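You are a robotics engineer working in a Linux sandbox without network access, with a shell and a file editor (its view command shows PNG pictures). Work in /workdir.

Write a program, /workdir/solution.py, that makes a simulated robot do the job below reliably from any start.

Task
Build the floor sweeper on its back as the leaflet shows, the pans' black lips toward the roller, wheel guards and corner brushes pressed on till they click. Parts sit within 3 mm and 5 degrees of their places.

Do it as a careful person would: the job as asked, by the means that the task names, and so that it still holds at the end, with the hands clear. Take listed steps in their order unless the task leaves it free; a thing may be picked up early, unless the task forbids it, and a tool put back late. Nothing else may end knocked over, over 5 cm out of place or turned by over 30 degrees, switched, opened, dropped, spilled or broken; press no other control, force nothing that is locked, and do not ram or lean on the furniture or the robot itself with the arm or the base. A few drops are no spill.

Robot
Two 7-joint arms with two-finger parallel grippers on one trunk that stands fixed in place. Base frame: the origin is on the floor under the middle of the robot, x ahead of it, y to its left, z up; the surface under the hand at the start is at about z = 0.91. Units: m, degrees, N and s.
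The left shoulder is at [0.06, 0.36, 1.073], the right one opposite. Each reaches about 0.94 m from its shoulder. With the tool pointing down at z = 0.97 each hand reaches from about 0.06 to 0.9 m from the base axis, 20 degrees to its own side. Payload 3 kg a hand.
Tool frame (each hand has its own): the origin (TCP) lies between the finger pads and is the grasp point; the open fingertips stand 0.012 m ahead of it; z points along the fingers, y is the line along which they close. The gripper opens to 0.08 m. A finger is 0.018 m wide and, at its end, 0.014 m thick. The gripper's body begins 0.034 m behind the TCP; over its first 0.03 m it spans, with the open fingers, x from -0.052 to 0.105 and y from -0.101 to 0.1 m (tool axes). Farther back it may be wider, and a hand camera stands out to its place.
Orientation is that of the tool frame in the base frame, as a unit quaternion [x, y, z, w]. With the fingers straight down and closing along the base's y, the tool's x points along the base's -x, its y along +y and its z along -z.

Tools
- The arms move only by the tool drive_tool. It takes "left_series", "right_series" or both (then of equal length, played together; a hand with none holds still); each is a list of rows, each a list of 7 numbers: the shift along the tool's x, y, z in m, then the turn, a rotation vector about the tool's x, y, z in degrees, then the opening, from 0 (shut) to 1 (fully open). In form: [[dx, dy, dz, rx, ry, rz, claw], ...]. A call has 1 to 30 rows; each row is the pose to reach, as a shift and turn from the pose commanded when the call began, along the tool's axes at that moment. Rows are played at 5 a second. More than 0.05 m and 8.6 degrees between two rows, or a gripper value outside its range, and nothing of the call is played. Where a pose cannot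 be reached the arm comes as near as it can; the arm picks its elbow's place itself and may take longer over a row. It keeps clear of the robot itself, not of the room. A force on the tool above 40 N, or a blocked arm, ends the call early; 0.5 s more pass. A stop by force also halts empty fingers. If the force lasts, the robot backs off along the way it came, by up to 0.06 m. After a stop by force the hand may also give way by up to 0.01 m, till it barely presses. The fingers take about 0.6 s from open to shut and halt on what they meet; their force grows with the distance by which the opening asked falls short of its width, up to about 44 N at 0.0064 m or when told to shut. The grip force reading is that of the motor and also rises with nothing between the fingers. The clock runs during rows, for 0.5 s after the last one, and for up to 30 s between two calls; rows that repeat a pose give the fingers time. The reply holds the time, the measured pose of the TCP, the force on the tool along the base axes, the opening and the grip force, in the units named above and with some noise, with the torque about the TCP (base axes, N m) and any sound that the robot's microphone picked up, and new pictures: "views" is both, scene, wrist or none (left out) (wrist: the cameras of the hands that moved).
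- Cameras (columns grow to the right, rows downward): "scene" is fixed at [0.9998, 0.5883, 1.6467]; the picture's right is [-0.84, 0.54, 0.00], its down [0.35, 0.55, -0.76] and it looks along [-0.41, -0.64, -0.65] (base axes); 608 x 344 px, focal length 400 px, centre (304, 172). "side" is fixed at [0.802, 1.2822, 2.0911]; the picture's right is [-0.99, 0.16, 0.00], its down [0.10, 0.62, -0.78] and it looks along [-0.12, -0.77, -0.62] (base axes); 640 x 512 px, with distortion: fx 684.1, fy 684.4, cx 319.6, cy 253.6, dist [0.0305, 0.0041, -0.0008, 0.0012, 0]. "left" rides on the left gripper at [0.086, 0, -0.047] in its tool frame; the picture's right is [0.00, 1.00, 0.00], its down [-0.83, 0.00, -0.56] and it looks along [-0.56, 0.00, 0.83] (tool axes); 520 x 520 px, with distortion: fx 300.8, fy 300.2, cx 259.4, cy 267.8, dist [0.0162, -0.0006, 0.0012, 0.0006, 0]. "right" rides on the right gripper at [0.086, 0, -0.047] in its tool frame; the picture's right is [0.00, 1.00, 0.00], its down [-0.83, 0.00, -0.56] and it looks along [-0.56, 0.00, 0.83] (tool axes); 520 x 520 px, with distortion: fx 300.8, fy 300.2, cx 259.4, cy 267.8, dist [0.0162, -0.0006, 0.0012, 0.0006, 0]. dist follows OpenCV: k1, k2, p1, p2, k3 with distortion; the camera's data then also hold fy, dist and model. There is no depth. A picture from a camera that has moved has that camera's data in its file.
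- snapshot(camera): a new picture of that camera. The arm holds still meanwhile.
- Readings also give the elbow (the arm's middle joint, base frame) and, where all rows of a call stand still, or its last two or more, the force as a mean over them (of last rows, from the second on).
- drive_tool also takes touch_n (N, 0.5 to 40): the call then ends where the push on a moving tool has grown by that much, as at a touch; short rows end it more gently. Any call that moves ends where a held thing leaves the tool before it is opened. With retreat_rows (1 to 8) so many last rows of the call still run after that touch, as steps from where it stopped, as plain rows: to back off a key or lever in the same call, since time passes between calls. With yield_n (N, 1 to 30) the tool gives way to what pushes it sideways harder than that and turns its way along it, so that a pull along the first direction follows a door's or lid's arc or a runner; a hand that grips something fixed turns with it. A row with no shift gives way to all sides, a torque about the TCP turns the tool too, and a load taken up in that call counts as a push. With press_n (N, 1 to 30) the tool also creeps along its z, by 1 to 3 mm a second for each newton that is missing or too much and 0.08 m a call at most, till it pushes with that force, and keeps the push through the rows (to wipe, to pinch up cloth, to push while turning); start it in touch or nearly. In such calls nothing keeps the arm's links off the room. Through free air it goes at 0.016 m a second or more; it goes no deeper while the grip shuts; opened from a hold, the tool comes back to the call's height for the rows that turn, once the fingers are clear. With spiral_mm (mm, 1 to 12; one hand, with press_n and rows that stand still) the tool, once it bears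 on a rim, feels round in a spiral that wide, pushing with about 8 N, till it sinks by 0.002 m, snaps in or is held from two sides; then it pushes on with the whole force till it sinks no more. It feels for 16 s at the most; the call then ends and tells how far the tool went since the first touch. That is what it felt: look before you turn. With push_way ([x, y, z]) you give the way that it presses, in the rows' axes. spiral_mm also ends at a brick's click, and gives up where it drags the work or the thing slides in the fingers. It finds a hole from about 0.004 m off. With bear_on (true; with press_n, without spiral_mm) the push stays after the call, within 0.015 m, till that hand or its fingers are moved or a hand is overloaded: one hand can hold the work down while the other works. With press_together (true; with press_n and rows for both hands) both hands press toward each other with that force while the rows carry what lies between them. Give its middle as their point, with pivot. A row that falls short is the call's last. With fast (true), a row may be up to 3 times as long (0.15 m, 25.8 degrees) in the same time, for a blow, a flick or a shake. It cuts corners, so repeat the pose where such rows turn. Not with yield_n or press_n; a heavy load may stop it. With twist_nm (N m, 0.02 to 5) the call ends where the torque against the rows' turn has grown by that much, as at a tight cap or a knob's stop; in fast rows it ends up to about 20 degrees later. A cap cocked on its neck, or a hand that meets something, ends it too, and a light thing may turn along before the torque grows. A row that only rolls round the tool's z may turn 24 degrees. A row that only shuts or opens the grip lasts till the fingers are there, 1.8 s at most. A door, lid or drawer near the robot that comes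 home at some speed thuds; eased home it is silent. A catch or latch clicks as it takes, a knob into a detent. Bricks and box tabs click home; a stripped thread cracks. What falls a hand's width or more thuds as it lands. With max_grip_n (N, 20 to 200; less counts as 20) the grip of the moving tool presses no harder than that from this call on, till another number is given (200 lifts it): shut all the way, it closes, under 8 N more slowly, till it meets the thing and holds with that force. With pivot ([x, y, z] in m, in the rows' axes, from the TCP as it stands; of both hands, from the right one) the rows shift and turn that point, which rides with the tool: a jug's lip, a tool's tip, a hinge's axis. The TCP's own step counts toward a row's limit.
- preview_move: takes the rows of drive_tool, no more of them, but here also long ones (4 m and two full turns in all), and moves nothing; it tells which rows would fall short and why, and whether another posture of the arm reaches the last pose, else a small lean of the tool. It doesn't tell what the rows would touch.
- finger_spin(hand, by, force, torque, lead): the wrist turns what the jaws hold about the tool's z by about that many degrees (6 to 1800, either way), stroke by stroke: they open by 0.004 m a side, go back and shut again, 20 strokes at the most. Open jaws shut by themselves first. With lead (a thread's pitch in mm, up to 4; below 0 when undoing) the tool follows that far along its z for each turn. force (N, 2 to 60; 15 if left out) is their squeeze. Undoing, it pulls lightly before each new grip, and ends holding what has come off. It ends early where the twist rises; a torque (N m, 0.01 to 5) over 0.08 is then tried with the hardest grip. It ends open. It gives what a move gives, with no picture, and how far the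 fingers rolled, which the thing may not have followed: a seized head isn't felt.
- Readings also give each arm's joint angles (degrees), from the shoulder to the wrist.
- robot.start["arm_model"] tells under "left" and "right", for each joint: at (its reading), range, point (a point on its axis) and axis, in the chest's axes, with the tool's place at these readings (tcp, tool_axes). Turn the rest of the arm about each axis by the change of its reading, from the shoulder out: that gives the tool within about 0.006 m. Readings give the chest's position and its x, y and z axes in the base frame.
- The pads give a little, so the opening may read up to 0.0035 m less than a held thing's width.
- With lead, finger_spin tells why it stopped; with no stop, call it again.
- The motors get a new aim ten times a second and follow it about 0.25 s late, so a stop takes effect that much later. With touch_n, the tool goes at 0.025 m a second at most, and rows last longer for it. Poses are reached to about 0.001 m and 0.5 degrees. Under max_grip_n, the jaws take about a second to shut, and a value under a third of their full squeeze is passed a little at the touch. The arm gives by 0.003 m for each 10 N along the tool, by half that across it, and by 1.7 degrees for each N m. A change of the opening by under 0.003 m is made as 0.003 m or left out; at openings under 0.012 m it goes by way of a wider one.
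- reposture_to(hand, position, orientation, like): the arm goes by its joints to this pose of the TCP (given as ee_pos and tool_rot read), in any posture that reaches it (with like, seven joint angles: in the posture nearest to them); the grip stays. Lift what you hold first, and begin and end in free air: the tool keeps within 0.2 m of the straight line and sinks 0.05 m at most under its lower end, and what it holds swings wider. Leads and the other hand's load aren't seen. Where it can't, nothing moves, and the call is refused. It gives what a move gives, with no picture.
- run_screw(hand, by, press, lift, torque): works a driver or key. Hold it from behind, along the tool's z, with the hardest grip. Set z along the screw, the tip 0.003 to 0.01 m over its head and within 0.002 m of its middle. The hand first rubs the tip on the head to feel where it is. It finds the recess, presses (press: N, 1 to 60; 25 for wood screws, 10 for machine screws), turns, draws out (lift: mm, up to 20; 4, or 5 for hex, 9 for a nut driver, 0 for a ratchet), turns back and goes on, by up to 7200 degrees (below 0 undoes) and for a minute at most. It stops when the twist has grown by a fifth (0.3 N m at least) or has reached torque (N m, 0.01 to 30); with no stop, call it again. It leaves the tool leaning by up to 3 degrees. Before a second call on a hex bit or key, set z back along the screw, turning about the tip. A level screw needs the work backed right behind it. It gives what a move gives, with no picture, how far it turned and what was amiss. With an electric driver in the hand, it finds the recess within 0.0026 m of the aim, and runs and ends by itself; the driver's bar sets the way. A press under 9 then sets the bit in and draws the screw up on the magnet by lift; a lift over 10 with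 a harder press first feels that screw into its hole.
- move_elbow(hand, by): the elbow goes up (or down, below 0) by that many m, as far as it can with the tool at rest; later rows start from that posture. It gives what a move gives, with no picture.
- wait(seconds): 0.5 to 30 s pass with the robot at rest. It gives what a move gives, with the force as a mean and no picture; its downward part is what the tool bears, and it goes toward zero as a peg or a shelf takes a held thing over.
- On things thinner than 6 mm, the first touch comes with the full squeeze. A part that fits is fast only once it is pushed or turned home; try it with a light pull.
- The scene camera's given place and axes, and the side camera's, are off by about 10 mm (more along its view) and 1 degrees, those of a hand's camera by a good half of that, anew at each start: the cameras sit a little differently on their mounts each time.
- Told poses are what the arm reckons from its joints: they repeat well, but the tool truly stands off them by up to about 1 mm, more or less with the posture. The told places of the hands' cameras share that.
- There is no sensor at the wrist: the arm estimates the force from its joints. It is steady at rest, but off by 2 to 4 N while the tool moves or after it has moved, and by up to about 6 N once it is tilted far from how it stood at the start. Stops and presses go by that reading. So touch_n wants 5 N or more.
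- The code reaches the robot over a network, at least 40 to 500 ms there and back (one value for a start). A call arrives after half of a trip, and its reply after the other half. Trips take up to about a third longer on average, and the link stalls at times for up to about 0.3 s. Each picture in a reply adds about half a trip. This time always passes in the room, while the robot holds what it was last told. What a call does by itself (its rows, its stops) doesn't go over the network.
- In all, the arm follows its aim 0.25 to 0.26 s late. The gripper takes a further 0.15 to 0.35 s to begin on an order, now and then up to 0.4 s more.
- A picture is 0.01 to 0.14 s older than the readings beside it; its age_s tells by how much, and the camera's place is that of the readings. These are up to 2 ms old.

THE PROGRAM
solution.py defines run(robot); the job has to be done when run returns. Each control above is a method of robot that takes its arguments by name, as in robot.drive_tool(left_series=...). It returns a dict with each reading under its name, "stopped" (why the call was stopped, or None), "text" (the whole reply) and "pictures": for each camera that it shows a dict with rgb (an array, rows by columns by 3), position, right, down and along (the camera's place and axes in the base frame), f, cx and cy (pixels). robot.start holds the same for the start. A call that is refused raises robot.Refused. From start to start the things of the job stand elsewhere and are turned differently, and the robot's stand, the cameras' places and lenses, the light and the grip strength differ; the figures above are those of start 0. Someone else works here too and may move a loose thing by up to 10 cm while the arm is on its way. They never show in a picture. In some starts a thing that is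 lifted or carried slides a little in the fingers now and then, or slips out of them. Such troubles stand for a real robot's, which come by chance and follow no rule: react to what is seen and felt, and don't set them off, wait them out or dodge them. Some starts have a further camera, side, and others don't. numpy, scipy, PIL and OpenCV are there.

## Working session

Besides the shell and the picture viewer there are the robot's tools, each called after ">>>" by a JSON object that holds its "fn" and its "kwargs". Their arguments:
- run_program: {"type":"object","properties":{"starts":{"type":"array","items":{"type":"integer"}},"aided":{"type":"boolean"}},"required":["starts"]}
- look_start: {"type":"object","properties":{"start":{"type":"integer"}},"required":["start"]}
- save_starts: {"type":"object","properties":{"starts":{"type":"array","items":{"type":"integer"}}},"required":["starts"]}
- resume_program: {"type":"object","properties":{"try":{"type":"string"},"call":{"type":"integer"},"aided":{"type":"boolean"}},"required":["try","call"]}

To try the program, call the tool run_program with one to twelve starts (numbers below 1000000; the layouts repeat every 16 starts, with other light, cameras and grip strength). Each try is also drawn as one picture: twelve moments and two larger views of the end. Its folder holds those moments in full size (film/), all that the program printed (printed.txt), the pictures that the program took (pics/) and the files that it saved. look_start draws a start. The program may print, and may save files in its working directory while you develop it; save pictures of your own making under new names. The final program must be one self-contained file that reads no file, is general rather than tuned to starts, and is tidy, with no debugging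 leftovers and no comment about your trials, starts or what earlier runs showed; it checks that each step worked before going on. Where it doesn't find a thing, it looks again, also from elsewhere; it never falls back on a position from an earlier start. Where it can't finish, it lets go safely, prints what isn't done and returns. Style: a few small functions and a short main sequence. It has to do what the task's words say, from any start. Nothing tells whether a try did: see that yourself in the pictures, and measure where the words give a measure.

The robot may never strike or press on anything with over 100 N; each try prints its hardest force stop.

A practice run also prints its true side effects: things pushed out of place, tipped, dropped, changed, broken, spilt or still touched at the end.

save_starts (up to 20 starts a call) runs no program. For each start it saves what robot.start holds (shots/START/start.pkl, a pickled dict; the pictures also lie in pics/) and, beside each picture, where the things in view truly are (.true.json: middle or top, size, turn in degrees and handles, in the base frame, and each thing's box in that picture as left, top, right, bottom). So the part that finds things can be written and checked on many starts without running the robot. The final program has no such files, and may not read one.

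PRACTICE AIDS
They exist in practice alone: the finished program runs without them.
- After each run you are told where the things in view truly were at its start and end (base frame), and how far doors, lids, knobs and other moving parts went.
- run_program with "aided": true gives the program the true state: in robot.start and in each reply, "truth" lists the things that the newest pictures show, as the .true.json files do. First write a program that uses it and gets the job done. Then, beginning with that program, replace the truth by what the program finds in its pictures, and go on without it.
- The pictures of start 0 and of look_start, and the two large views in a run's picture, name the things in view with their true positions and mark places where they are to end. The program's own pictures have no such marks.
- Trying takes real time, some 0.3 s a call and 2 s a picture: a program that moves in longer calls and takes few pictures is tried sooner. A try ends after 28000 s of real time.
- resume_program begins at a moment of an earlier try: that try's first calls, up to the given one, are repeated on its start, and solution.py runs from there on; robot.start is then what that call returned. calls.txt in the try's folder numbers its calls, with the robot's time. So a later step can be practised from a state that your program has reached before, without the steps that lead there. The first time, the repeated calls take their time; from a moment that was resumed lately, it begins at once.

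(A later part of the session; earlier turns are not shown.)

```bash
cd /workdir && ls && wc -l src/*.py x/*.py && cat src/a_geom.py src/b_vision.py
```

```text
__pycache__
ba0.py
build.sh
cal.py
cch.py
d005.npy
dev.py
ds.py
ed.py
ev.py
lg.py
lib0.py
mont.py
pics
runs
shots
show.py
solution.py
src
start0
t1.py
t2.py
t3.py
t4.py
t5.py
t6.py
t7.py
t8.py
tl.py
tu1.py
tu2.py
tu3.py
tune.py
v
x
x005.npy
zoom.py
  202 src/a_geom.py
  192 src/b_vision.py
  112 src/c_search.py
  134 src/d_arm.py
  112 src/e_plan.py
  249 src/f_bench.py
  172 src/g_work.py
   51 x/debug.py
   13 x/hand.py
   15 x/prec.py
   45 x/survey.py
   25 x/touch.py
 1322 total
"""Builds the floor sweeper: comb, roller, pans, wheels, wheel guards and corner brushes.

Poses are 4 x 4 matrices in the base frame. Shapes are written in mm, all else is in m.
Parts are found by their colours and then measured by fitting their shapes to the edges
that a hand camera sees: on the counter, again in the fingers, and at last in their places.
"""
import functools
import itertools
from collections import namedtuple
from dataclasses import dataclass

import cv2
import numpy as np
from scipy.optimize import least_squares, linear_sum_assignment
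from scipy.spatial import ConvexHull
from scipy.spatial.transform import Rotation

MM = 0.001
COUNTER_Z = 0.91


# ---------------------------------------------------------------- poses

def shift(x=0.0, y=0.0, z=0.0):
    pose = np.eye(4)
    pose[:3, 3] = x, y, z
    return pose


def turn(x=0.0, y=0.0, z=0.0):
    """The turn by a rotation vector in degrees."""
    pose = np.eye(4)
    pose[:3, :3] = cv2.Rodrigues(np.radians([x, y, z]))[0]
    return pose


def from_steps(steps):
    """The pose for a shift in m and a rotation vector in degrees."""
    return shift(*steps[:3]) @ turn(*steps[3:])


def to_steps(pose):
    return np.r_[pose[:3, 3], Rotation.from_matrix(pose[:3, :3]).as_rotvec(degrees=True)]


def inverse(pose):
    return np.linalg.inv(pose)


def moved(pose, points):
    return np.asarray(points) @ pose[:3, :3].T + pose[:3, 3]


def at(pose):
    return pose[:3, 3]


def heading(vector):
    return np.degrees(np.arctan2(vector[1], vector[0]))


def apart(a, b):
    return np.linalg.norm(at(a) - at(b))


def unit(vectors):
    return vectors / np.maximum(np.linalg.norm(vectors, axis=-1, keepdims=True), 1e-12)


def first(entry):
    return entry[0]


def ramp(values, low, high):
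    return np.clip((values - low) / (high - low), 0, 1)


# ---------------------------------------------------------------- shapes

class Solid:
    """A convex piece of one material, with points along its edges."""

    def __init__(self, corners_mm, material):
        self.material = material
        self.corners = np.array(corners_mm, float) * MM
        hull = ConvexHull(self.corners)
        self.planes = np.unique(hull.equations.round(6), axis=0)
        self.middle = self.corners.mean(0)
        self.radius = np.linalg.norm(self.corners - self.middle, axis=1).max()
        self.edges = np.vstack([self._edge_points(hull, a, b) for a in range(len(hull.simplices))
                                for b in hull.neighbors[a] if a < b
                                and hull.equations[a, :3] @ hull.equations[b, :3] < 0.9999])

    def _edge_points(self, hull, a, b):
        """Rows of: point, direction of the edge, and the normals of its two faces."""
        start, end = self.corners[np.intersect1d(hull.simplices[a], hull.simplices[b])]
        count = int(np.clip(np.linalg.norm(end - start) / (2.5 * MM), 1, 40))
        points = start + np.outer((np.arange(count) + 0.5) / count, end - start)
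        rest = np.r_[unit(end - start), hull.equations[a, :3], hull.equations[b, :3]]
        return np.c_[points, np.tile(rest, (count, 1))]

    def entry(self, eye, rays):
        """How far along each unit ray the solid begins; infinite where the ray misses it."""
        reach = np.full(len(rays), np.inf)
        way = self.middle - eye
        near = way @ way - (rays @ way) ** 2 < self.radius ** 2
        if near.any():
            slope = rays[near] @ self.planes[:, :3].T
            meet = -(self.planes[:, :3] @ eye + self.planes[:, 3]) / np.where(slope == 0, 1e-12, slope)
            enters = np.where(slope < 0, meet, -np.inf).max(1)
            leaves = np.where(slope >= 0, meet, np.inf).min(1)
            reach[near] = np.where((enters < leaves) & (enters > 0), enters, np.inf)
        return reach

    def top(self, pose, x, y):
        """The highest z of the solid, set at a pose, over places x, y; minus infinity beside it."""
        a, b, c, d = (self.planes @ inverse(pose)).T
        z = -(np.multiply.outer(x, a) + np.multiply.outer(y, b) + d) / np.where(abs(c) < 1e-6, 1e-6, c)
        upper = z[..., c > -1e-6].min(-1)
        return np.where(upper >= z[..., c <= -1e-6].max(-1), upper, -np.inf)


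def box(x, y, z, material):
    """A box; a single number for a side stands for that far either way."""
    spans = [(-span, span) if np.isscalar(span) else span for span in (x, y, z)]
    return Solid(list(itertools.product(*spans)), material)


def lathe(axis, rings, material, middle=(0, 0, 0), sides=32):
    """A round piece about the axis 0, 1 or 2, from rings of (place along it, radius)."""
    angles = np.linspace(0, 2 * np.pi, sides, endpoint=False)
    corners = [(radius * np.cos(a), radius * np.sin(a), place) for place, radius in rings for a in angles]
    return Solid(np.roll(corners, axis + 1, axis=1) + middle, material)


def mirrored(solids, axis):
    """The solids, and their mirror images across the axis."""
    flip = np.where(np.arange(3) == axis, -1, 1)
    return solids + [Solid(solid.corners / MM * flip, solid.material) for solid in solids]


def pin(x, y, foot):
    """A polished pin, whose side mirrors the red round it."""
    return [lathe(2, [(foot, 3.9), (foot + 8, 3.9)], "red", (x, y, 0), 12),
            lathe(2, [(foot + 8, 4), (foot + 9.4, 3)], "pin", (x, y, 0), 16)]


def housing_shape():
    quarter = [box((86, 90), (4.5, 53.5), (28, 40), "red"), box((86, 90), (62.5, 88), (28, 40), "red"),
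               box((121, 125), (62.5, 88), (28, 40), "red"), box((62, 86), (7, 9), (4, 9), "red"),
               box((93, 117), (92, 115), (29, 32), "red"),
               lathe(2, [(29, 12), (32, 12)], "red", (105, 115, 0), 24), *pin(105, 115, 32)]
    side = [box((86, 90), 88, (4, 28), "red"), box((121, 125), 88, (4, 28), "red"),
            box((121, 125), 53.5, (28, 40), "red"), box((96, 121), 10, (4, 40), "red"), *pin(105.5, 0, 40)]
    end = [box(125, (88, 92), (4, 40), "red"), box(86, (26, 29), (4, 13), "red"),
           box(119, (92, 96), (11, 24), "plain")]
    return [box(125, 92, (0, 4), "red"), *mirrored(mirrored(quarter, 1) + side, 0), *mirrored(end, 1)]


def guard_shape():
    return [*mirrored([box((10, 23.5), 92, (0, 4), "black")], 0), *mirrored([box(10, (83, 92), (0, 4), "black")], 1),
            box(10, 33.3, (0, 4), "black"), box(14, 16.5, (4, 14), "black")]


def pan_shape():
    return [box(85, 28.5, (34, 36), "grey"), *mirrored([box((83, 85), 28.5, (0, 34), "grey")], 0),
            box(83, (26.5, 28.5), (0, 34), "grey"), box(83, (-24, 26.5), (0, 2), "plain"),
            box(21, 3.5, (36, 47.5), "grey"), box(77.5, (-28.6, -21.5), (33.9, 36.2), "black")]


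def wheel_shape():
    return [lathe(1, [(-7, 22.5), (-5.5, 24), (5.5, 24), (7, 22.5)], "tyre"),
            lathe(1, [(-7.1, 18), (7.1, 18)], "hub"),
            lathe(1, [(-15, 4.5), (-12.5, 7), (12.5, 7), (15, 4.5)], "hub", sides=16),
            lathe(1, [(-19, 3.5), (19, 3.5)], "pin", sides=16)]


def roller_shape():
    end = [lathe(0, [(74, 10.5), (79, 10.5)], "wood", sides=24), lathe(0, [(79, 4), (80, 4)], "steel", sides=48),
           lathe(0, [(80, 4.2), (94.5, 4.2)], "vague", sides=12)]
    return [lathe(0, [(-77.5, 21.2), (77.5, 21.2)], "black"), *mirrored(end, 0)]


LEAFLET_LEAN = 0.5
SHAPES = {
    "housing": housing_shape(),
    "comb": [box(85, 6, (0, 4.5), "yellow"),
             Solid([(x, side * y, z) for x in (-83.7, 83.7) for y, z in ((6, 4.5), (3.8, 9)) for side in (1, -1)], "yellow")],
    "roller": roller_shape(),
    "cradle": [box(98, 26, (0, 5), "wood"), *mirrored([box((85, 91), 16, (5, 27), "wood"),
               *mirrored([box((85, 91), (4.5, 16), (27, 34), "wood")], 1)], 0)],
    "pan": pan_shape(),
    "wheel": wheel_shape(),
    "rack": [box(145, 26, (0, 5), "wood"), *mirrored([box(140, (15.5, 21.5), (5, 28), "wood"), *mirrored(
        [box((42.5, 109.5), (15.5, 21.5), (28, 35), "wood"), box((118.5, 140), (15.5, 21.5), (28, 35), "wood")], 0),
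        box(33.5, (15.5, 21.5), (28, 35), "wood")], 1)],
    "guard": guard_shape(),
    "brush": [lathe(2, [(0, 13), (9.5, 13)], "blue", sides=72), lathe(2, [(9.5, 11.2), (21, 18), (23, 9)], "bristle")],
    "leaflet": [Solid([(x, y, z) for x in (-212, 212) for y, z in ((0, 0), (270 * LEAFLET_LEAN, 270), (170, 0))], "plain"),
                box(600, (175, 300), (0, 500), "plain")],
    "bottle": [lathe(2, [(0, 40), (170, 40)], "plain", sides=12)],
}


# ---------------------------------------------------------------- pictures

# Mixes of red, green and blue that are higher on a material than beside it.
SIGNATURES = {"red": (1, -1, 0), "yellow": (0, 1, -1), "blue": (-1, 0, 1), "wood": (1, 0, -1),
              "black": (-0.33, -0.33, -0.33), "bristle": (-0.2, -0.2, -0.6)}
# The same for one material in front of another.
PAIR_SIGNATURES = {("pin", "red"): (-1, 1, 0), ("tyre", "red"): (-1, 1, 0), ("hub", "red"): (-1, 1, 0),
                   ("steel", "red"): (-1, 1, 0), ("grey", "red"): (-1, 1, 0), ("black", "red"): (-1, 0.3, 0),
                   ("tyre", "wood"): (-1, 0, 1), ("pin", "wood"): (-1, 0, 1), ("steel", "wood"): (-1, 0, 1),
                   ("hub", "tyre"): (1, 0, -0.5), ("tyre", "hub"): (-1, 0, 0.5), ("bristle", "blue"): (1, 0, -1),
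                   ("grey", "black"): (0.33, 0.33, 0.33), ("tyre", "black"): (0.33, 0.33, 0.33)}
UNSURE = {"grey", "tyre", "hub", "steel"}

# Edges in a shape's own frame: points on them, their ways along and outward, and their signatures.
Outline = namedtuple("Outline", "points along outward signatures")
Fit = namedtuple("Fit", "pose score")


def camera_pose(picture):
    pose = shift(*picture["position"])
    pose[:3, :3] = Rotation.from_matrix(np.column_stack([picture[k] for k in ("right", "down", "along")])).as_matrix()
    return pose


def balanced(rgb):
    """The picture, scaled so that the counter is a neutral grey of about 1."""
    image = rgb.astype(np.float32)
    pixels = image[::4, ::4].reshape(-1, 3)
    pixels = pixels[(np.ptp(pixels, axis=1) < 0.3 * pixels.max(1)) & (pixels.max(1) < 250)]
    bright = pixels[pixels.sum(1) >= np.percentile(pixels.sum(1), 70)]
    return image / np.median(bright, axis=0)


class View:
    """A picture with its camera. For a hand camera, tool is the hand's pose and blind what hides things."""

    def __init__(self, picture, camera, tool=None, blind=()):
        self.picture, self.camera, self.tool, self.blind = picture, camera, tool, list(blind)
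        self.focal = np.array([picture["f"], picture.get("fy", picture["f"])])
        self.centre = np.array([picture["cx"], picture["cy"]])
        self.dist = np.array(picture.get("dist", np.zeros(5)))
        self.image = cv2.GaussianBlur(balanced(picture["rgb"]), (0, 0), 0.8)
        self.size = np.array(self.image.shape[1::-1])
        self.clues = {}

    def project(self, points):
        """The pixels of points, and which of them lie in the picture."""
        local = moved(inverse(self.camera), points)
        x, y = np.moveaxis(np.clip(local[..., :2] / np.maximum(local[..., 2:], 0.005), -3, 3), -1, 0)
        k1, k2, p1, p2, k3 = self.dist
        rr = x * x + y * y
        bulge = 1 + rr * (k1 + rr * (k2 + rr * k3))
        pixels = self.centre + self.focal * np.stack([x * bulge + 2 * p1 * x * y + p2 * (rr + 2 * x * x),
                                                      y * bulge + 2 * p2 * x * y + p1 * (rr + 2 * y * y)], -1)
        return pixels, (local[..., 2] > 0.01) & (rr < 3) & ((pixels > 5) & (pixels < self.size - 6)).all(-1)


def sample(image, pixels):
    return cv2.remap(image, pixels.astype(np.float32), None, cv2.INTER_LINEAR, borderMode=cv2.BORDER_REPLICATE)


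def first_hits(eye, points, things):
    """For rays from the eye through points: the distance and the material of what they meet first."""
    reach, material = np.full(len(points), np.inf), np.full(len(points), "", object)
    for solids, pose in things:
        local_eye, rays = moved(inverse(pose), eye), unit(points - eye) @ pose[:3, :3]
        for solid in solids:
            entry = solid.entry(local_eye, rays)
            material[entry < reach] = solid.material
            reach = np.minimum(reach, entry)
    return reach, material


def signature(front, behind):
    """The colour mix that falls across an edge, then 1 if it may as well rise; None if there is no edge."""
    if (front, behind) in PAIR_SIGNATURES:
        return (*PAIR_SIGNATURES[front, behind], 0)
    if front in SIGNATURES and front != behind:
        return (*SIGNATURES[front], 0)
    if front in UNSURE:
        return 0.33, 0.33, 0.33, 1
    return None


def outline(view, solids, pose, others):
    """The edges of a shape that the view should show."""
    edges = np.vstack([solid.edges for solid in solids])
    front = np.repeat([solid.material for solid in solids], [len(solid.edges) for solid in solids])
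    points, along, normal_a, normal_b = np.split(edges, 4, axis=1)
    sight = points - moved(inverse(pose), at(view.camera))
    faces_a, faces_b = (normal_a * sight).sum(1) < 0, (normal_b * sight).sum(1) < 0
    crease = faces_a & faces_b & (((normal_a * normal_b).sum(1) < 0.1) & (front == "grey"))
    keep = ((faces_a != faces_b) | crease) & view.project(moved(pose, points))[1]
    points, along, sight, front, crease = points[keep], along[keep], sight[keep], front[keep], crease[keep]
    outward = unit(np.cross(along, sight))
    outward *= np.sign((outward * (normal_a + normal_b)[keep]).sum(1))[:, None]
    distance = np.linalg.norm(sight, axis=1)
    beside = points + outward * (1.5 * distance / view.focal[0])[:, None]
    reach, material = first_hits(at(view.camera), moved(pose, np.r_[points, beside]),
                                 [(solids, pose), *others, *view.blind])
    (reach_on, reach_beside), behind = np.split(reach, 2), material[len(points):]
    signatures = [signature(a, b) for a, b in zip(front, behind)]
    flush = (front == behind) & ~crease & (reach_beside < distance + 3 * MM)
    keep = (reach_on > distance - 0.7 * MM) & (reach_beside > distance - 4 * MM) & (behind != "vague") & ~flush
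    keep &= np.array([s is not None for s in signatures], bool)
    return Outline(points[keep], along[keep], outward[keep], np.array([s for s, k in zip(signatures, keep) if k]).reshape(-1, 4))


def in_picture(view, edges, pose):
    """The pixels of edges at a pose, and the ways along them and out across them."""
    pixels, ahead, beside = (view.project(moved(pose, edges.points + way * 0.1 * MM))[0] for way in (0, edges.along, edges.outward))
    along = unit(ahead - pixels)
    across = along[:, ::-1] * [1, -1]
    return pixels, along, across * np.sign((across * (beside - pixels)).sum(1))[:, None]


def contrast(inner, outer, signatures):
    """How far the colour falls from inside an edge to outside it, in the way that is expected there."""
    fall = ((inner - outer) * signatures[..., :3]).sum(-1)
    return np.where(signatures[..., 3] > 0, abs(fall), fall)


def share(found, edges):
    """The share of the edges that were found, where those along y weigh as much as all others."""
    weights = np.c_[edges.along[:, 1] ** 2, 1 - edges.along[:, 1] ** 2]
    return np.sqrt(((found @ weights + 0.15) / (weights.sum(0) + 0.5)).prod(-1))


def find_edges(view, edges, pose, window):
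    """Looks across each expected edge: the pixel found, the way across it, and how clear it is."""
    pixels, along, across = in_picture(view, edges, pose)
    steps = np.arange(-window - 2, window + 3)
    line = pixels[:, None] + steps[None, :, None] * across[:, None]
    colours = sum(sample(view.image, line + k * along[:, None]) for k in (-1.5, 0, 1.5)) / 3
    fall = contrast(colours[:, :-2], colours[:, 2:], edges.signatures[:, None])
    clarity = fall / (colours.mean(2)[:, 1:-1] + 0.15)
    peak = (fall[:, 1:-1] >= fall[:, :-2]) & (fall[:, 1:-1] > fall[:, 2:])
    merit = peak * np.sqrt(np.clip(clarity[:, 1:-1], 0, 0.4)) * np.exp(-(steps[2:-2] / (window + 1)) ** 2)
    rows, best = np.arange(len(pixels)), merit.argmax(1) + 1
    before, top, after = fall[rows, best - 1], fall[rows, best], fall[rows, best + 1]
    offset = steps[best + 1] + np.clip(0.5 * (before - after) / np.minimum(before - 2 * top + after, -1e-6), -1, 1)
    return pixels + offset[:, None] * across, across, ramp(clarity[rows, best], 0.02, 0.08) * (merit.max(1) > 0)


def fit(view, solids, guess, doubt, others=(), windows=(12, 8, 5, 3, 2)):
    """Fits a shape to the view's edges. Doubt is the guess's, in mm and degrees along its own axes."""
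    pose, doubt = guess, np.r_[np.array(doubt[:3]) * MM, doubt[3:]]
    for window in windows:
        edges = outline(view, solids, pose, others)
        if len(edges.points) < 8:
            return Fit(guess, 0.0)
        found, across, clarity = find_edges(view, edges, pose, window)
        for scale in (window, window / 2, window / 4, window / 4):
            relative = inverse(view.camera) @ pose
            local = moved(relative, edges.points)
            miss = ((found - view.project(moved(pose, edges.points))[0]) * across).sum(1)
            pull = np.c_[across, -(across * local[:, :2]).sum(1) / local[:, 2]] * view.focal[0] / local[:, 2:]
            pull = pull @ relative[:3, :3]
            slopes = np.c_[pull, np.radians(np.cross(edges.points, pull))]
            weight = clarity / (1 + (miss / scale) ** 2) ** 2 / (1 + scale)
            normal = slopes.T @ (slopes * weight[:, None]) + np.diag(doubt ** -2)
            back = to_steps(inverse(pose) @ guess) / doubt ** 2
            pose = pose @ from_steps(np.linalg.solve(normal, slopes.T @ (weight * miss) + back))
    return Fit(pose, share(clarity * (abs(miss) < 1.5), edges))


def grid(x=(0,), y=(0,), z=(0,), roll=(0,), pitch=(0,), yaw=(0,)):
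    """All poses that these shifts in mm and turns in degrees combine to."""
    steps = np.array(list(itertools.product(x, y, z, roll, pitch, yaw)), float)
    poses = np.tile(np.eye(4), (len(steps), 1, 1))
    poses[:, :3, :3], poses[:, :3, 3] = Rotation.from_rotvec(steps[:, 3:], degrees=True).as_matrix(), steps[:, :3] * MM
    return poses


def hunt(view, solids, guess, trials, doubt, others=(), count=3):
    """Fits a shape from those of many trial poses round a guess at which the view shows most of its edges."""
    edges = outline(view, solids, guess, others)
    if len(edges.points) < 8:
        return Fit(guess, 0.0)
    edges = Outline(*(rows[::len(rows) // 150 + 1] for rows in edges))
    across = in_picture(view, edges, guess)[2]
    pixels, inside = view.project(edges.points @ trials[:, :3, :3].swapaxes(1, 2) + trials[:, None, :3, 3])
    inner, outer = (sample(view.image, pixels + side * across) for side in (-2, 2))
    merits = share(inside * ramp(contrast(inner, outer, edges.signatures) / (inner + outer + 0.3).mean(2), 0.015, 0.06), edges)
    fits = []
    for _ in range(count):
        best = merits.argmax()
        fits.append(fit(view, solids, trials[best], doubt, others, (5, 3, 2)))
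        merits[(((pixels - pixels[best]) * across).sum(2) ** 2).mean(1) < 9] = 0
    return max(fits, key=lambda found: found.score)
```

```bash
cd /workdir && cat src/c_search.py src/d_arm.py
```

```text
# ---------------------------------------------------------------- finding things

# A mark: a clue shows at this height on these patches (x, y, length, width) and not on those; in mm.
Mark = namedtuple("Mark", "clue height on off")


def rim(length, width, gap=3, band=6):
    """Four patches round a rectangle."""
    return [*[(0, s * (width + band + 2 * gap) / 2, length, band) for s in (1, -1)],
            *[(s * (length + band + 2 * gap) / 2, 0, band, width) for s in (1, -1)]]


def corners_of(x, y, length, width):
    return [(a * x, b * y, length, width) for a in (1, -1) for b in (1, -1)]


MARKS = {
    "bottle": [Mark("green", 20, [(0, 0, 50, 50)], []), Mark("green", 100, [(0, 0, 50, 50)], [])],
    "housing": [Mark("red", 30, [(0, 0, 250, 184)], rim(250, 184, 8, 25)),
                Mark("red", 33, corners_of(105, 112, 22, 26), corners_of(60, 120, 40, 20) + corners_of(150, 80, 24, 40))],
    "comb": [Mark("yellow", 6, [(0, 0, 168, 10)], rim(170, 12, 4, 8))],
    "roller": [Mark("dark", 30, [(0, 0, 156, 38)], rim(160, 50, 8, 10))],
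    "rack": [Mark("wood", 25, [(0, 19, 280, 8), (0, -19, 280, 8)], rim(290, 56, 10, 10))],
    "guard": [Mark("dark", 3, [(17, 0, 10, 180), (-17, 0, 10, 180), (0, 0, 24, 60)], rim(47, 184)),
              Mark("dark", 3, [(0, 0, 44, 60), (0, 88, 44, 6), (0, -88, 44, 6)], [(0, 58, 14, 42), (0, -58, 14, 42)])],
    "pan": [Mark("dark", 36, [(0, 0, 154, 4)], [(0, 13, 160, 10), (0, -13, 160, 10), (88, 0, 10, 14), (-88, 0, 10, 14)])],
    "brush": [Mark("blue", 6, [(0, 0, 26, 26)], rim(34, 34, 4, 6)), Mark("tuft", 22, [(0, 0, 26, 26)], rim(40, 40, 4, 6))],
}


def clues_in(view):
    """Maps from 0 to 1 of the colours that give parts away, and of where nothing hides the counter."""
    if not view.clues:
        red, green, blue = cv2.split(view.image)
        total = red + green + blue + 0.1
        warm = np.minimum(red - blue, green - blue) / total
        light = cv2.blur(cv2.dilate(cv2.blur(total, (5, 5)), np.ones((61, 61), np.uint8)), (61, 61))
        grey = 1 - ramp(np.ptp(view.image, axis=2) / (total + 0.3), 0.07, 0.14)
        rough = cv2.GaussianBlur(abs(total - cv2.GaussianBlur(total, (0, 0), 2)), (0, 0), 3) / light
        clear = np.ones(total.shape, np.float32)
        for solids, pose in view.blind:
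            for solid in solids:
                hull = cv2.convexHull(view.project(moved(pose, solid.corners))[0].astype(np.int32))
                cv2.fillConvexPoly(clear, hull, 0)
        detail = (cv2.GaussianBlur(total, (0, 0), 1.5) - cv2.GaussianBlur(total, (0, 0), 5)) / light
        view.clues = {"detail": np.clip(detail, -0.05, 0.05) * clear,
                      "green": ramp((green - np.maximum(red, blue)) / total, 0.05, 0.12),
                      "red": ramp(np.minimum(red - green, red - 2 * green + blue) / total, 0.02, 0.08),
                      "yellow": ramp(warm, 0.15, 0.23),
                      "wood": ramp(warm, 0.035, 0.07) * ramp((red - green) / total, 0.01, 0.04) * (warm < 0.22),
                      "blue": ramp((blue - red) / total, 0.06, 0.14),
                      "dark": (1 - ramp(total / light, 0.3, 0.55)) * grey,
                      "tuft": ramp(1 - total / light, 0.15, 0.35) * ramp(rough, 0.004, 0.015),
                      "clear": clear}
    return view.clues


def clue_map(views, clue, points):
    """A clue at points in the room, as the mean over the views that show them; near views count more."""
    total, weights = 0.0, 1e-9
    for view in views:
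        pixels, inside = view.project(points)
        weight = inside * sample(clues_in(view)["clear"], pixels) / ((points - at(view.camera)) ** 2).sum(-1) ** 2
        total, weights = total + weight * sample(clues_in(view)[clue], pixels), weights + weight
    return (total / weights).astype(np.float32)


def stencil(patches, yaw, cell):
    """A kernel that takes the mean over turned patches."""
    half = int(max((np.hypot(abs(x) + a / 2, abs(y) + b / 2) for x, y, a, b in patches), default=0) * MM / cell) + 1
    kernel = np.zeros((2 * half + 1, 2 * half + 1), np.uint8)
    for x, y, length, width in patches:
        corners = [(x + a * length / 2, y + b * width / 2, 0) for a, b in ((1, 1), (1, -1), (-1, -1), (-1, 1))]
        pixels = moved(turn(z=yaw), corners)[:, :2] * MM / cell + half
        cv2.fillConvexPoly(kernel, (pixels * 16).round().astype(np.int32), 1, shift=4)
    return kernel.astype(np.float32) / max(kernel.sum(), 1)


def search(views, marks, frame, size, yaws, count, cell=2.5 * MM):
    """The likeliest places of a thing on the counter round a frame, best first, as (merit, pose)."""
    xs, ys = (np.arange(-half, half, cell) for half in size)
    ground = np.stack([*np.meshgrid(xs, ys), np.zeros((len(ys), len(xs)))], -1)
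    maps = {key: clue_map(views, key[0], moved(frame, ground + (0, 0, key[1] * MM))) for key in {m[:2] for m in marks}}
    merits = np.ones((len(yaws), len(ys), len(xs)), np.float32)
    for merit, yaw in zip(merits, yaws):
        for mark in marks:
            on, off = (cv2.filter2D(maps[mark[:2]], -1, stencil(patches, yaw, cell), borderType=cv2.BORDER_CONSTANT)
                       for patches in (mark.on, mark.off))
            merit *= np.maximum(on - off, 0) ** (1 / len(marks))
    found, best = [], merits.max(0)
    for _ in range(count):
        row, column = np.unravel_index(best.argmax(), best.shape)
        yaw = yaws[merits[:, row, column].argmax()]
        found.append((best[row, column], frame @ shift(xs[column], ys[row]) @ turn(z=yaw)))
        cv2.circle(best, (int(column), int(row)), int(0.025 / cell), 0, -1)
    return found


def find_leaflet(views, housing, cell=5 * MM):
    """The leaflet leans behind the housing, on the plane where its print agrees between the views."""
    xs, heights = np.meshgrid(np.arange(-0.6, 0.6, cell), np.arange(0, 0.25, cell))
    sheet = np.stack([xs, heights * LEAFLET_LEAN, heights], -1)
    found = []
    for y, yaw in itertools.product(np.arange(0.13, 0.42, cell), range(-8, 9, 2)):
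        foot = housing @ shift(y=y) @ turn(z=yaw)
        seen = [view.project(moved(foot, sheet)) for view in views]
        layers = np.array([sample(clues_in(view)["detail"], pixels) * inside for view, (pixels, inside) in zip(views, seen)])
        agreement = np.convolve((layers.sum(0) ** 2 - (layers ** 2).sum(0)).sum(0), np.ones(int(0.43 / cell)), "same")
        found.append((agreement.max(), foot @ shift(x=xs[0, agreement.argmax()])))
    return max(found, key=first)[1]


# ---------------------------------------------------------------- arms

DOWN = turn(y=180)
OPEN = 0.08


HAND = [Solid([(a * x, b * y, z) for x, y, z in ((15, 93, -34.5), (18, 98, -37), (19, 101, -43), (22, 102, -70), (32, 100, -110))
               for a in (1, -1) for b in (1, -1)], "vague"),
        box((-52, -20), 17, (-80, -42), "vague"), box((70, 107), 16, (-84, -47), "vague")]


@functools.cache
def fingers(width, margin=0.0):
    """The two fingers at an opening, in the tool's frame."""
    inner = width / MM / 2
    rings = [(12 + margin, 9, 14), (-5, 9, 14.5), (-20, 11, 22), (-36, 11, 25)]
    return mirrored([Solid([(side * (half + margin), y, z) for z, half, thick in pair for side in (1, -1)
                            for y in (inner - margin, inner + thick + margin)], "vague")
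                     for pair in itertools.pairwise(rings)], 1)


def skin(solids):
    """Points on the edges of solids, and on their faces toward z."""
    x, y = np.mgrid[-110:110:7, -110:110:7].reshape(2, -1) * MM
    points = np.vstack([rows for s in solids for rows in (s.corners, s.edges[::2, :3], np.c_[x, y, s.top(np.eye(4), x, y)])])
    return points[np.isfinite(points[:, 2])]


@functools.cache
def jaws_skin(width):
    return skin(fingers(width))


HAND_SKIN = skin(HAND)


def stance(point, yaw, lean=(0, 0, 0)):
    """A tool's pose: a yaw, 0 with the camera toward -x, then a lean from straight down as a rotation vector."""
    return shift(*point) @ turn(z=yaw) @ turn(*lean) @ DOWN


def yaw_and_lean(pose):
    axis = np.cross([0, 0, -1], pose[:3, 2])
    lean = unit(axis) * np.degrees(np.arctan2(np.linalg.norm(axis), -pose[2, 2]))
    yaw = heading((turn(*-lean) @ pose @ DOWN)[:3, 0])
    return yaw, moved(turn(z=-yaw), lean)


class Arm:
    def __init__(self, robot, side):
        self.robot, self.side = robot, side
        self.outward = 1 if side == "left" else -1
        self.shoulder = np.add(robot.start["chest position"], robot.start["arm_model"][side]["point"][1])
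        self.read(robot.start)
        self.aim, self.opening, self.heard = self.pose, OPEN, ""
        self.told_mount = inverse(self.pose) @ camera_pose(robot.start["pictures"][side])
        self.mount = self.told_mount
        self.load, self.held = None, None

    def read(self, reply):
        self.pose = shift(*reply[self.side + "_ee_pos"])
        self.pose[:3, :3] = Rotation.from_quat(reply[self.side + "_tool_rot"]).as_matrix()
        self.width = reply[self.side + "_width"]
        self.reply = reply

    def body(self):
        """Points on the hand and on what it holds, in the tool's frame."""
        load = [moved(self.held, solid.edges[:, :3]) for solid in SHAPES[self.load.kind]] if self.load else []
        return np.vstack([HAND_SKIN, jaws_skin(round(self.width, 3)), *load])

    def wrist(self, poses):
        """For poses: the wrist's distance from the shoulder, and the last joint's angle from its middle."""
        x, y, z = np.einsum("...ij,...i->j...", poses[..., :3, :3], poses[..., :3, 3] - self.shoulder)
        return np.hypot(np.hypot(x, y) - 0.088, z - 0.207), (heading((-x, -y)) - 180 + 45 * self.outward) % 360 - 180

    def reaches(self, poses):
        distance, twist = self.wrist(poses)
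        return (0.235 < distance) & (distance < 0.7185) & (abs(twist) < 154)

    def between(self, start, goal, pace):
        """Poses along the straight way to the goal, turning the way that the last joint allows."""
        (yaw_a, lean_a), (yaw_b, lean_b) = yaw_and_lean(start), yaw_and_lean(goal)
        swing = heading(at(goal) - self.shoulder) - heading(at(start) - self.shoulder)
        rough = self.wrist(goal)[1] - self.wrist(start)[1] + swing
        spin = rough + (yaw_b - yaw_a - rough + 180) % 360 - 180
        count = int(max(apart(start, goal) / pace, (abs(spin) + np.linalg.norm(lean_b - lean_a)) / 7.5)) + 1
        return [stance(at(start) + k * (at(goal) - at(start)), yaw_a + k * spin, lean_a + k * (lean_b - lean_a))
                for k in np.arange(1, count + 1) / count]

    def path(self, *poses, pace=0.04):
        return [pose for a, b in itertools.pairwise(poses) for pose in self.between(a, b, pace)]

    def play(self, poses, **options):
        """Drives through poses, a row for each. Returns why it was stopped, or None."""
        for start in range(0, len(poses), 22):
            origin, batch = inverse(self.aim), poses[start:start + 22]
            rows = [[*to_steps(origin @ pose).tolist(), self.opening / OPEN] for pose in batch]
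            self.read(self.robot.drive_tool(**{self.side + "_series": rows}, **options))
            self.heard += str(self.reply.get("heard", ""))
            # Rows count from the commanded pose, which is not told; it lies between the asked and the measured one.
            miss = to_steps(inverse(batch[-1]) @ self.pose)
            on_track = np.linalg.norm(miss[:3]) < 1.5 * MM and np.linalg.norm(miss[3:]) < 1 and not self.reply["stopped"]
            self.aim = batch[-1] @ from_steps(0.4 * miss) if on_track else self.pose
            if self.reply["stopped"]:
                break
        return self.reply["stopped"]

    def move(self, *goals, pace=0.04, **options):
        return self.play(self.path(self.aim, *goals, pace=pace), **options)

    def press(self, force, rows=10, **options):
        """Pushes straight down with a force."""
        return self.play([self.aim] * rows, press_n=force, push_way=(-self.aim[2, :3]).tolist(), **options)

    def grip(self, opening):
        self.opening = opening
        self.play([self.aim] * 2)

    def view(self, picture):
        margin = 8 if self.mount is self.told_mount else 1.5
        tool = camera_pose(picture) @ inverse(self.told_mount)
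        return View(picture, tool @ self.mount, tool, [(fingers(round(self.width, 3), margin), tool)])

    def look(self):
        view = self.view(self.robot.snapshot(camera=self.side)["pictures"][self.side])
        if self.load:
            self.load.pose = view.tool @ self.held
        return view

    def parked(self):
        bearing = 70 * self.outward
        return stance(self.shoulder + moved(turn(z=bearing), (0.32, 0, 0.02)), bearing)
```

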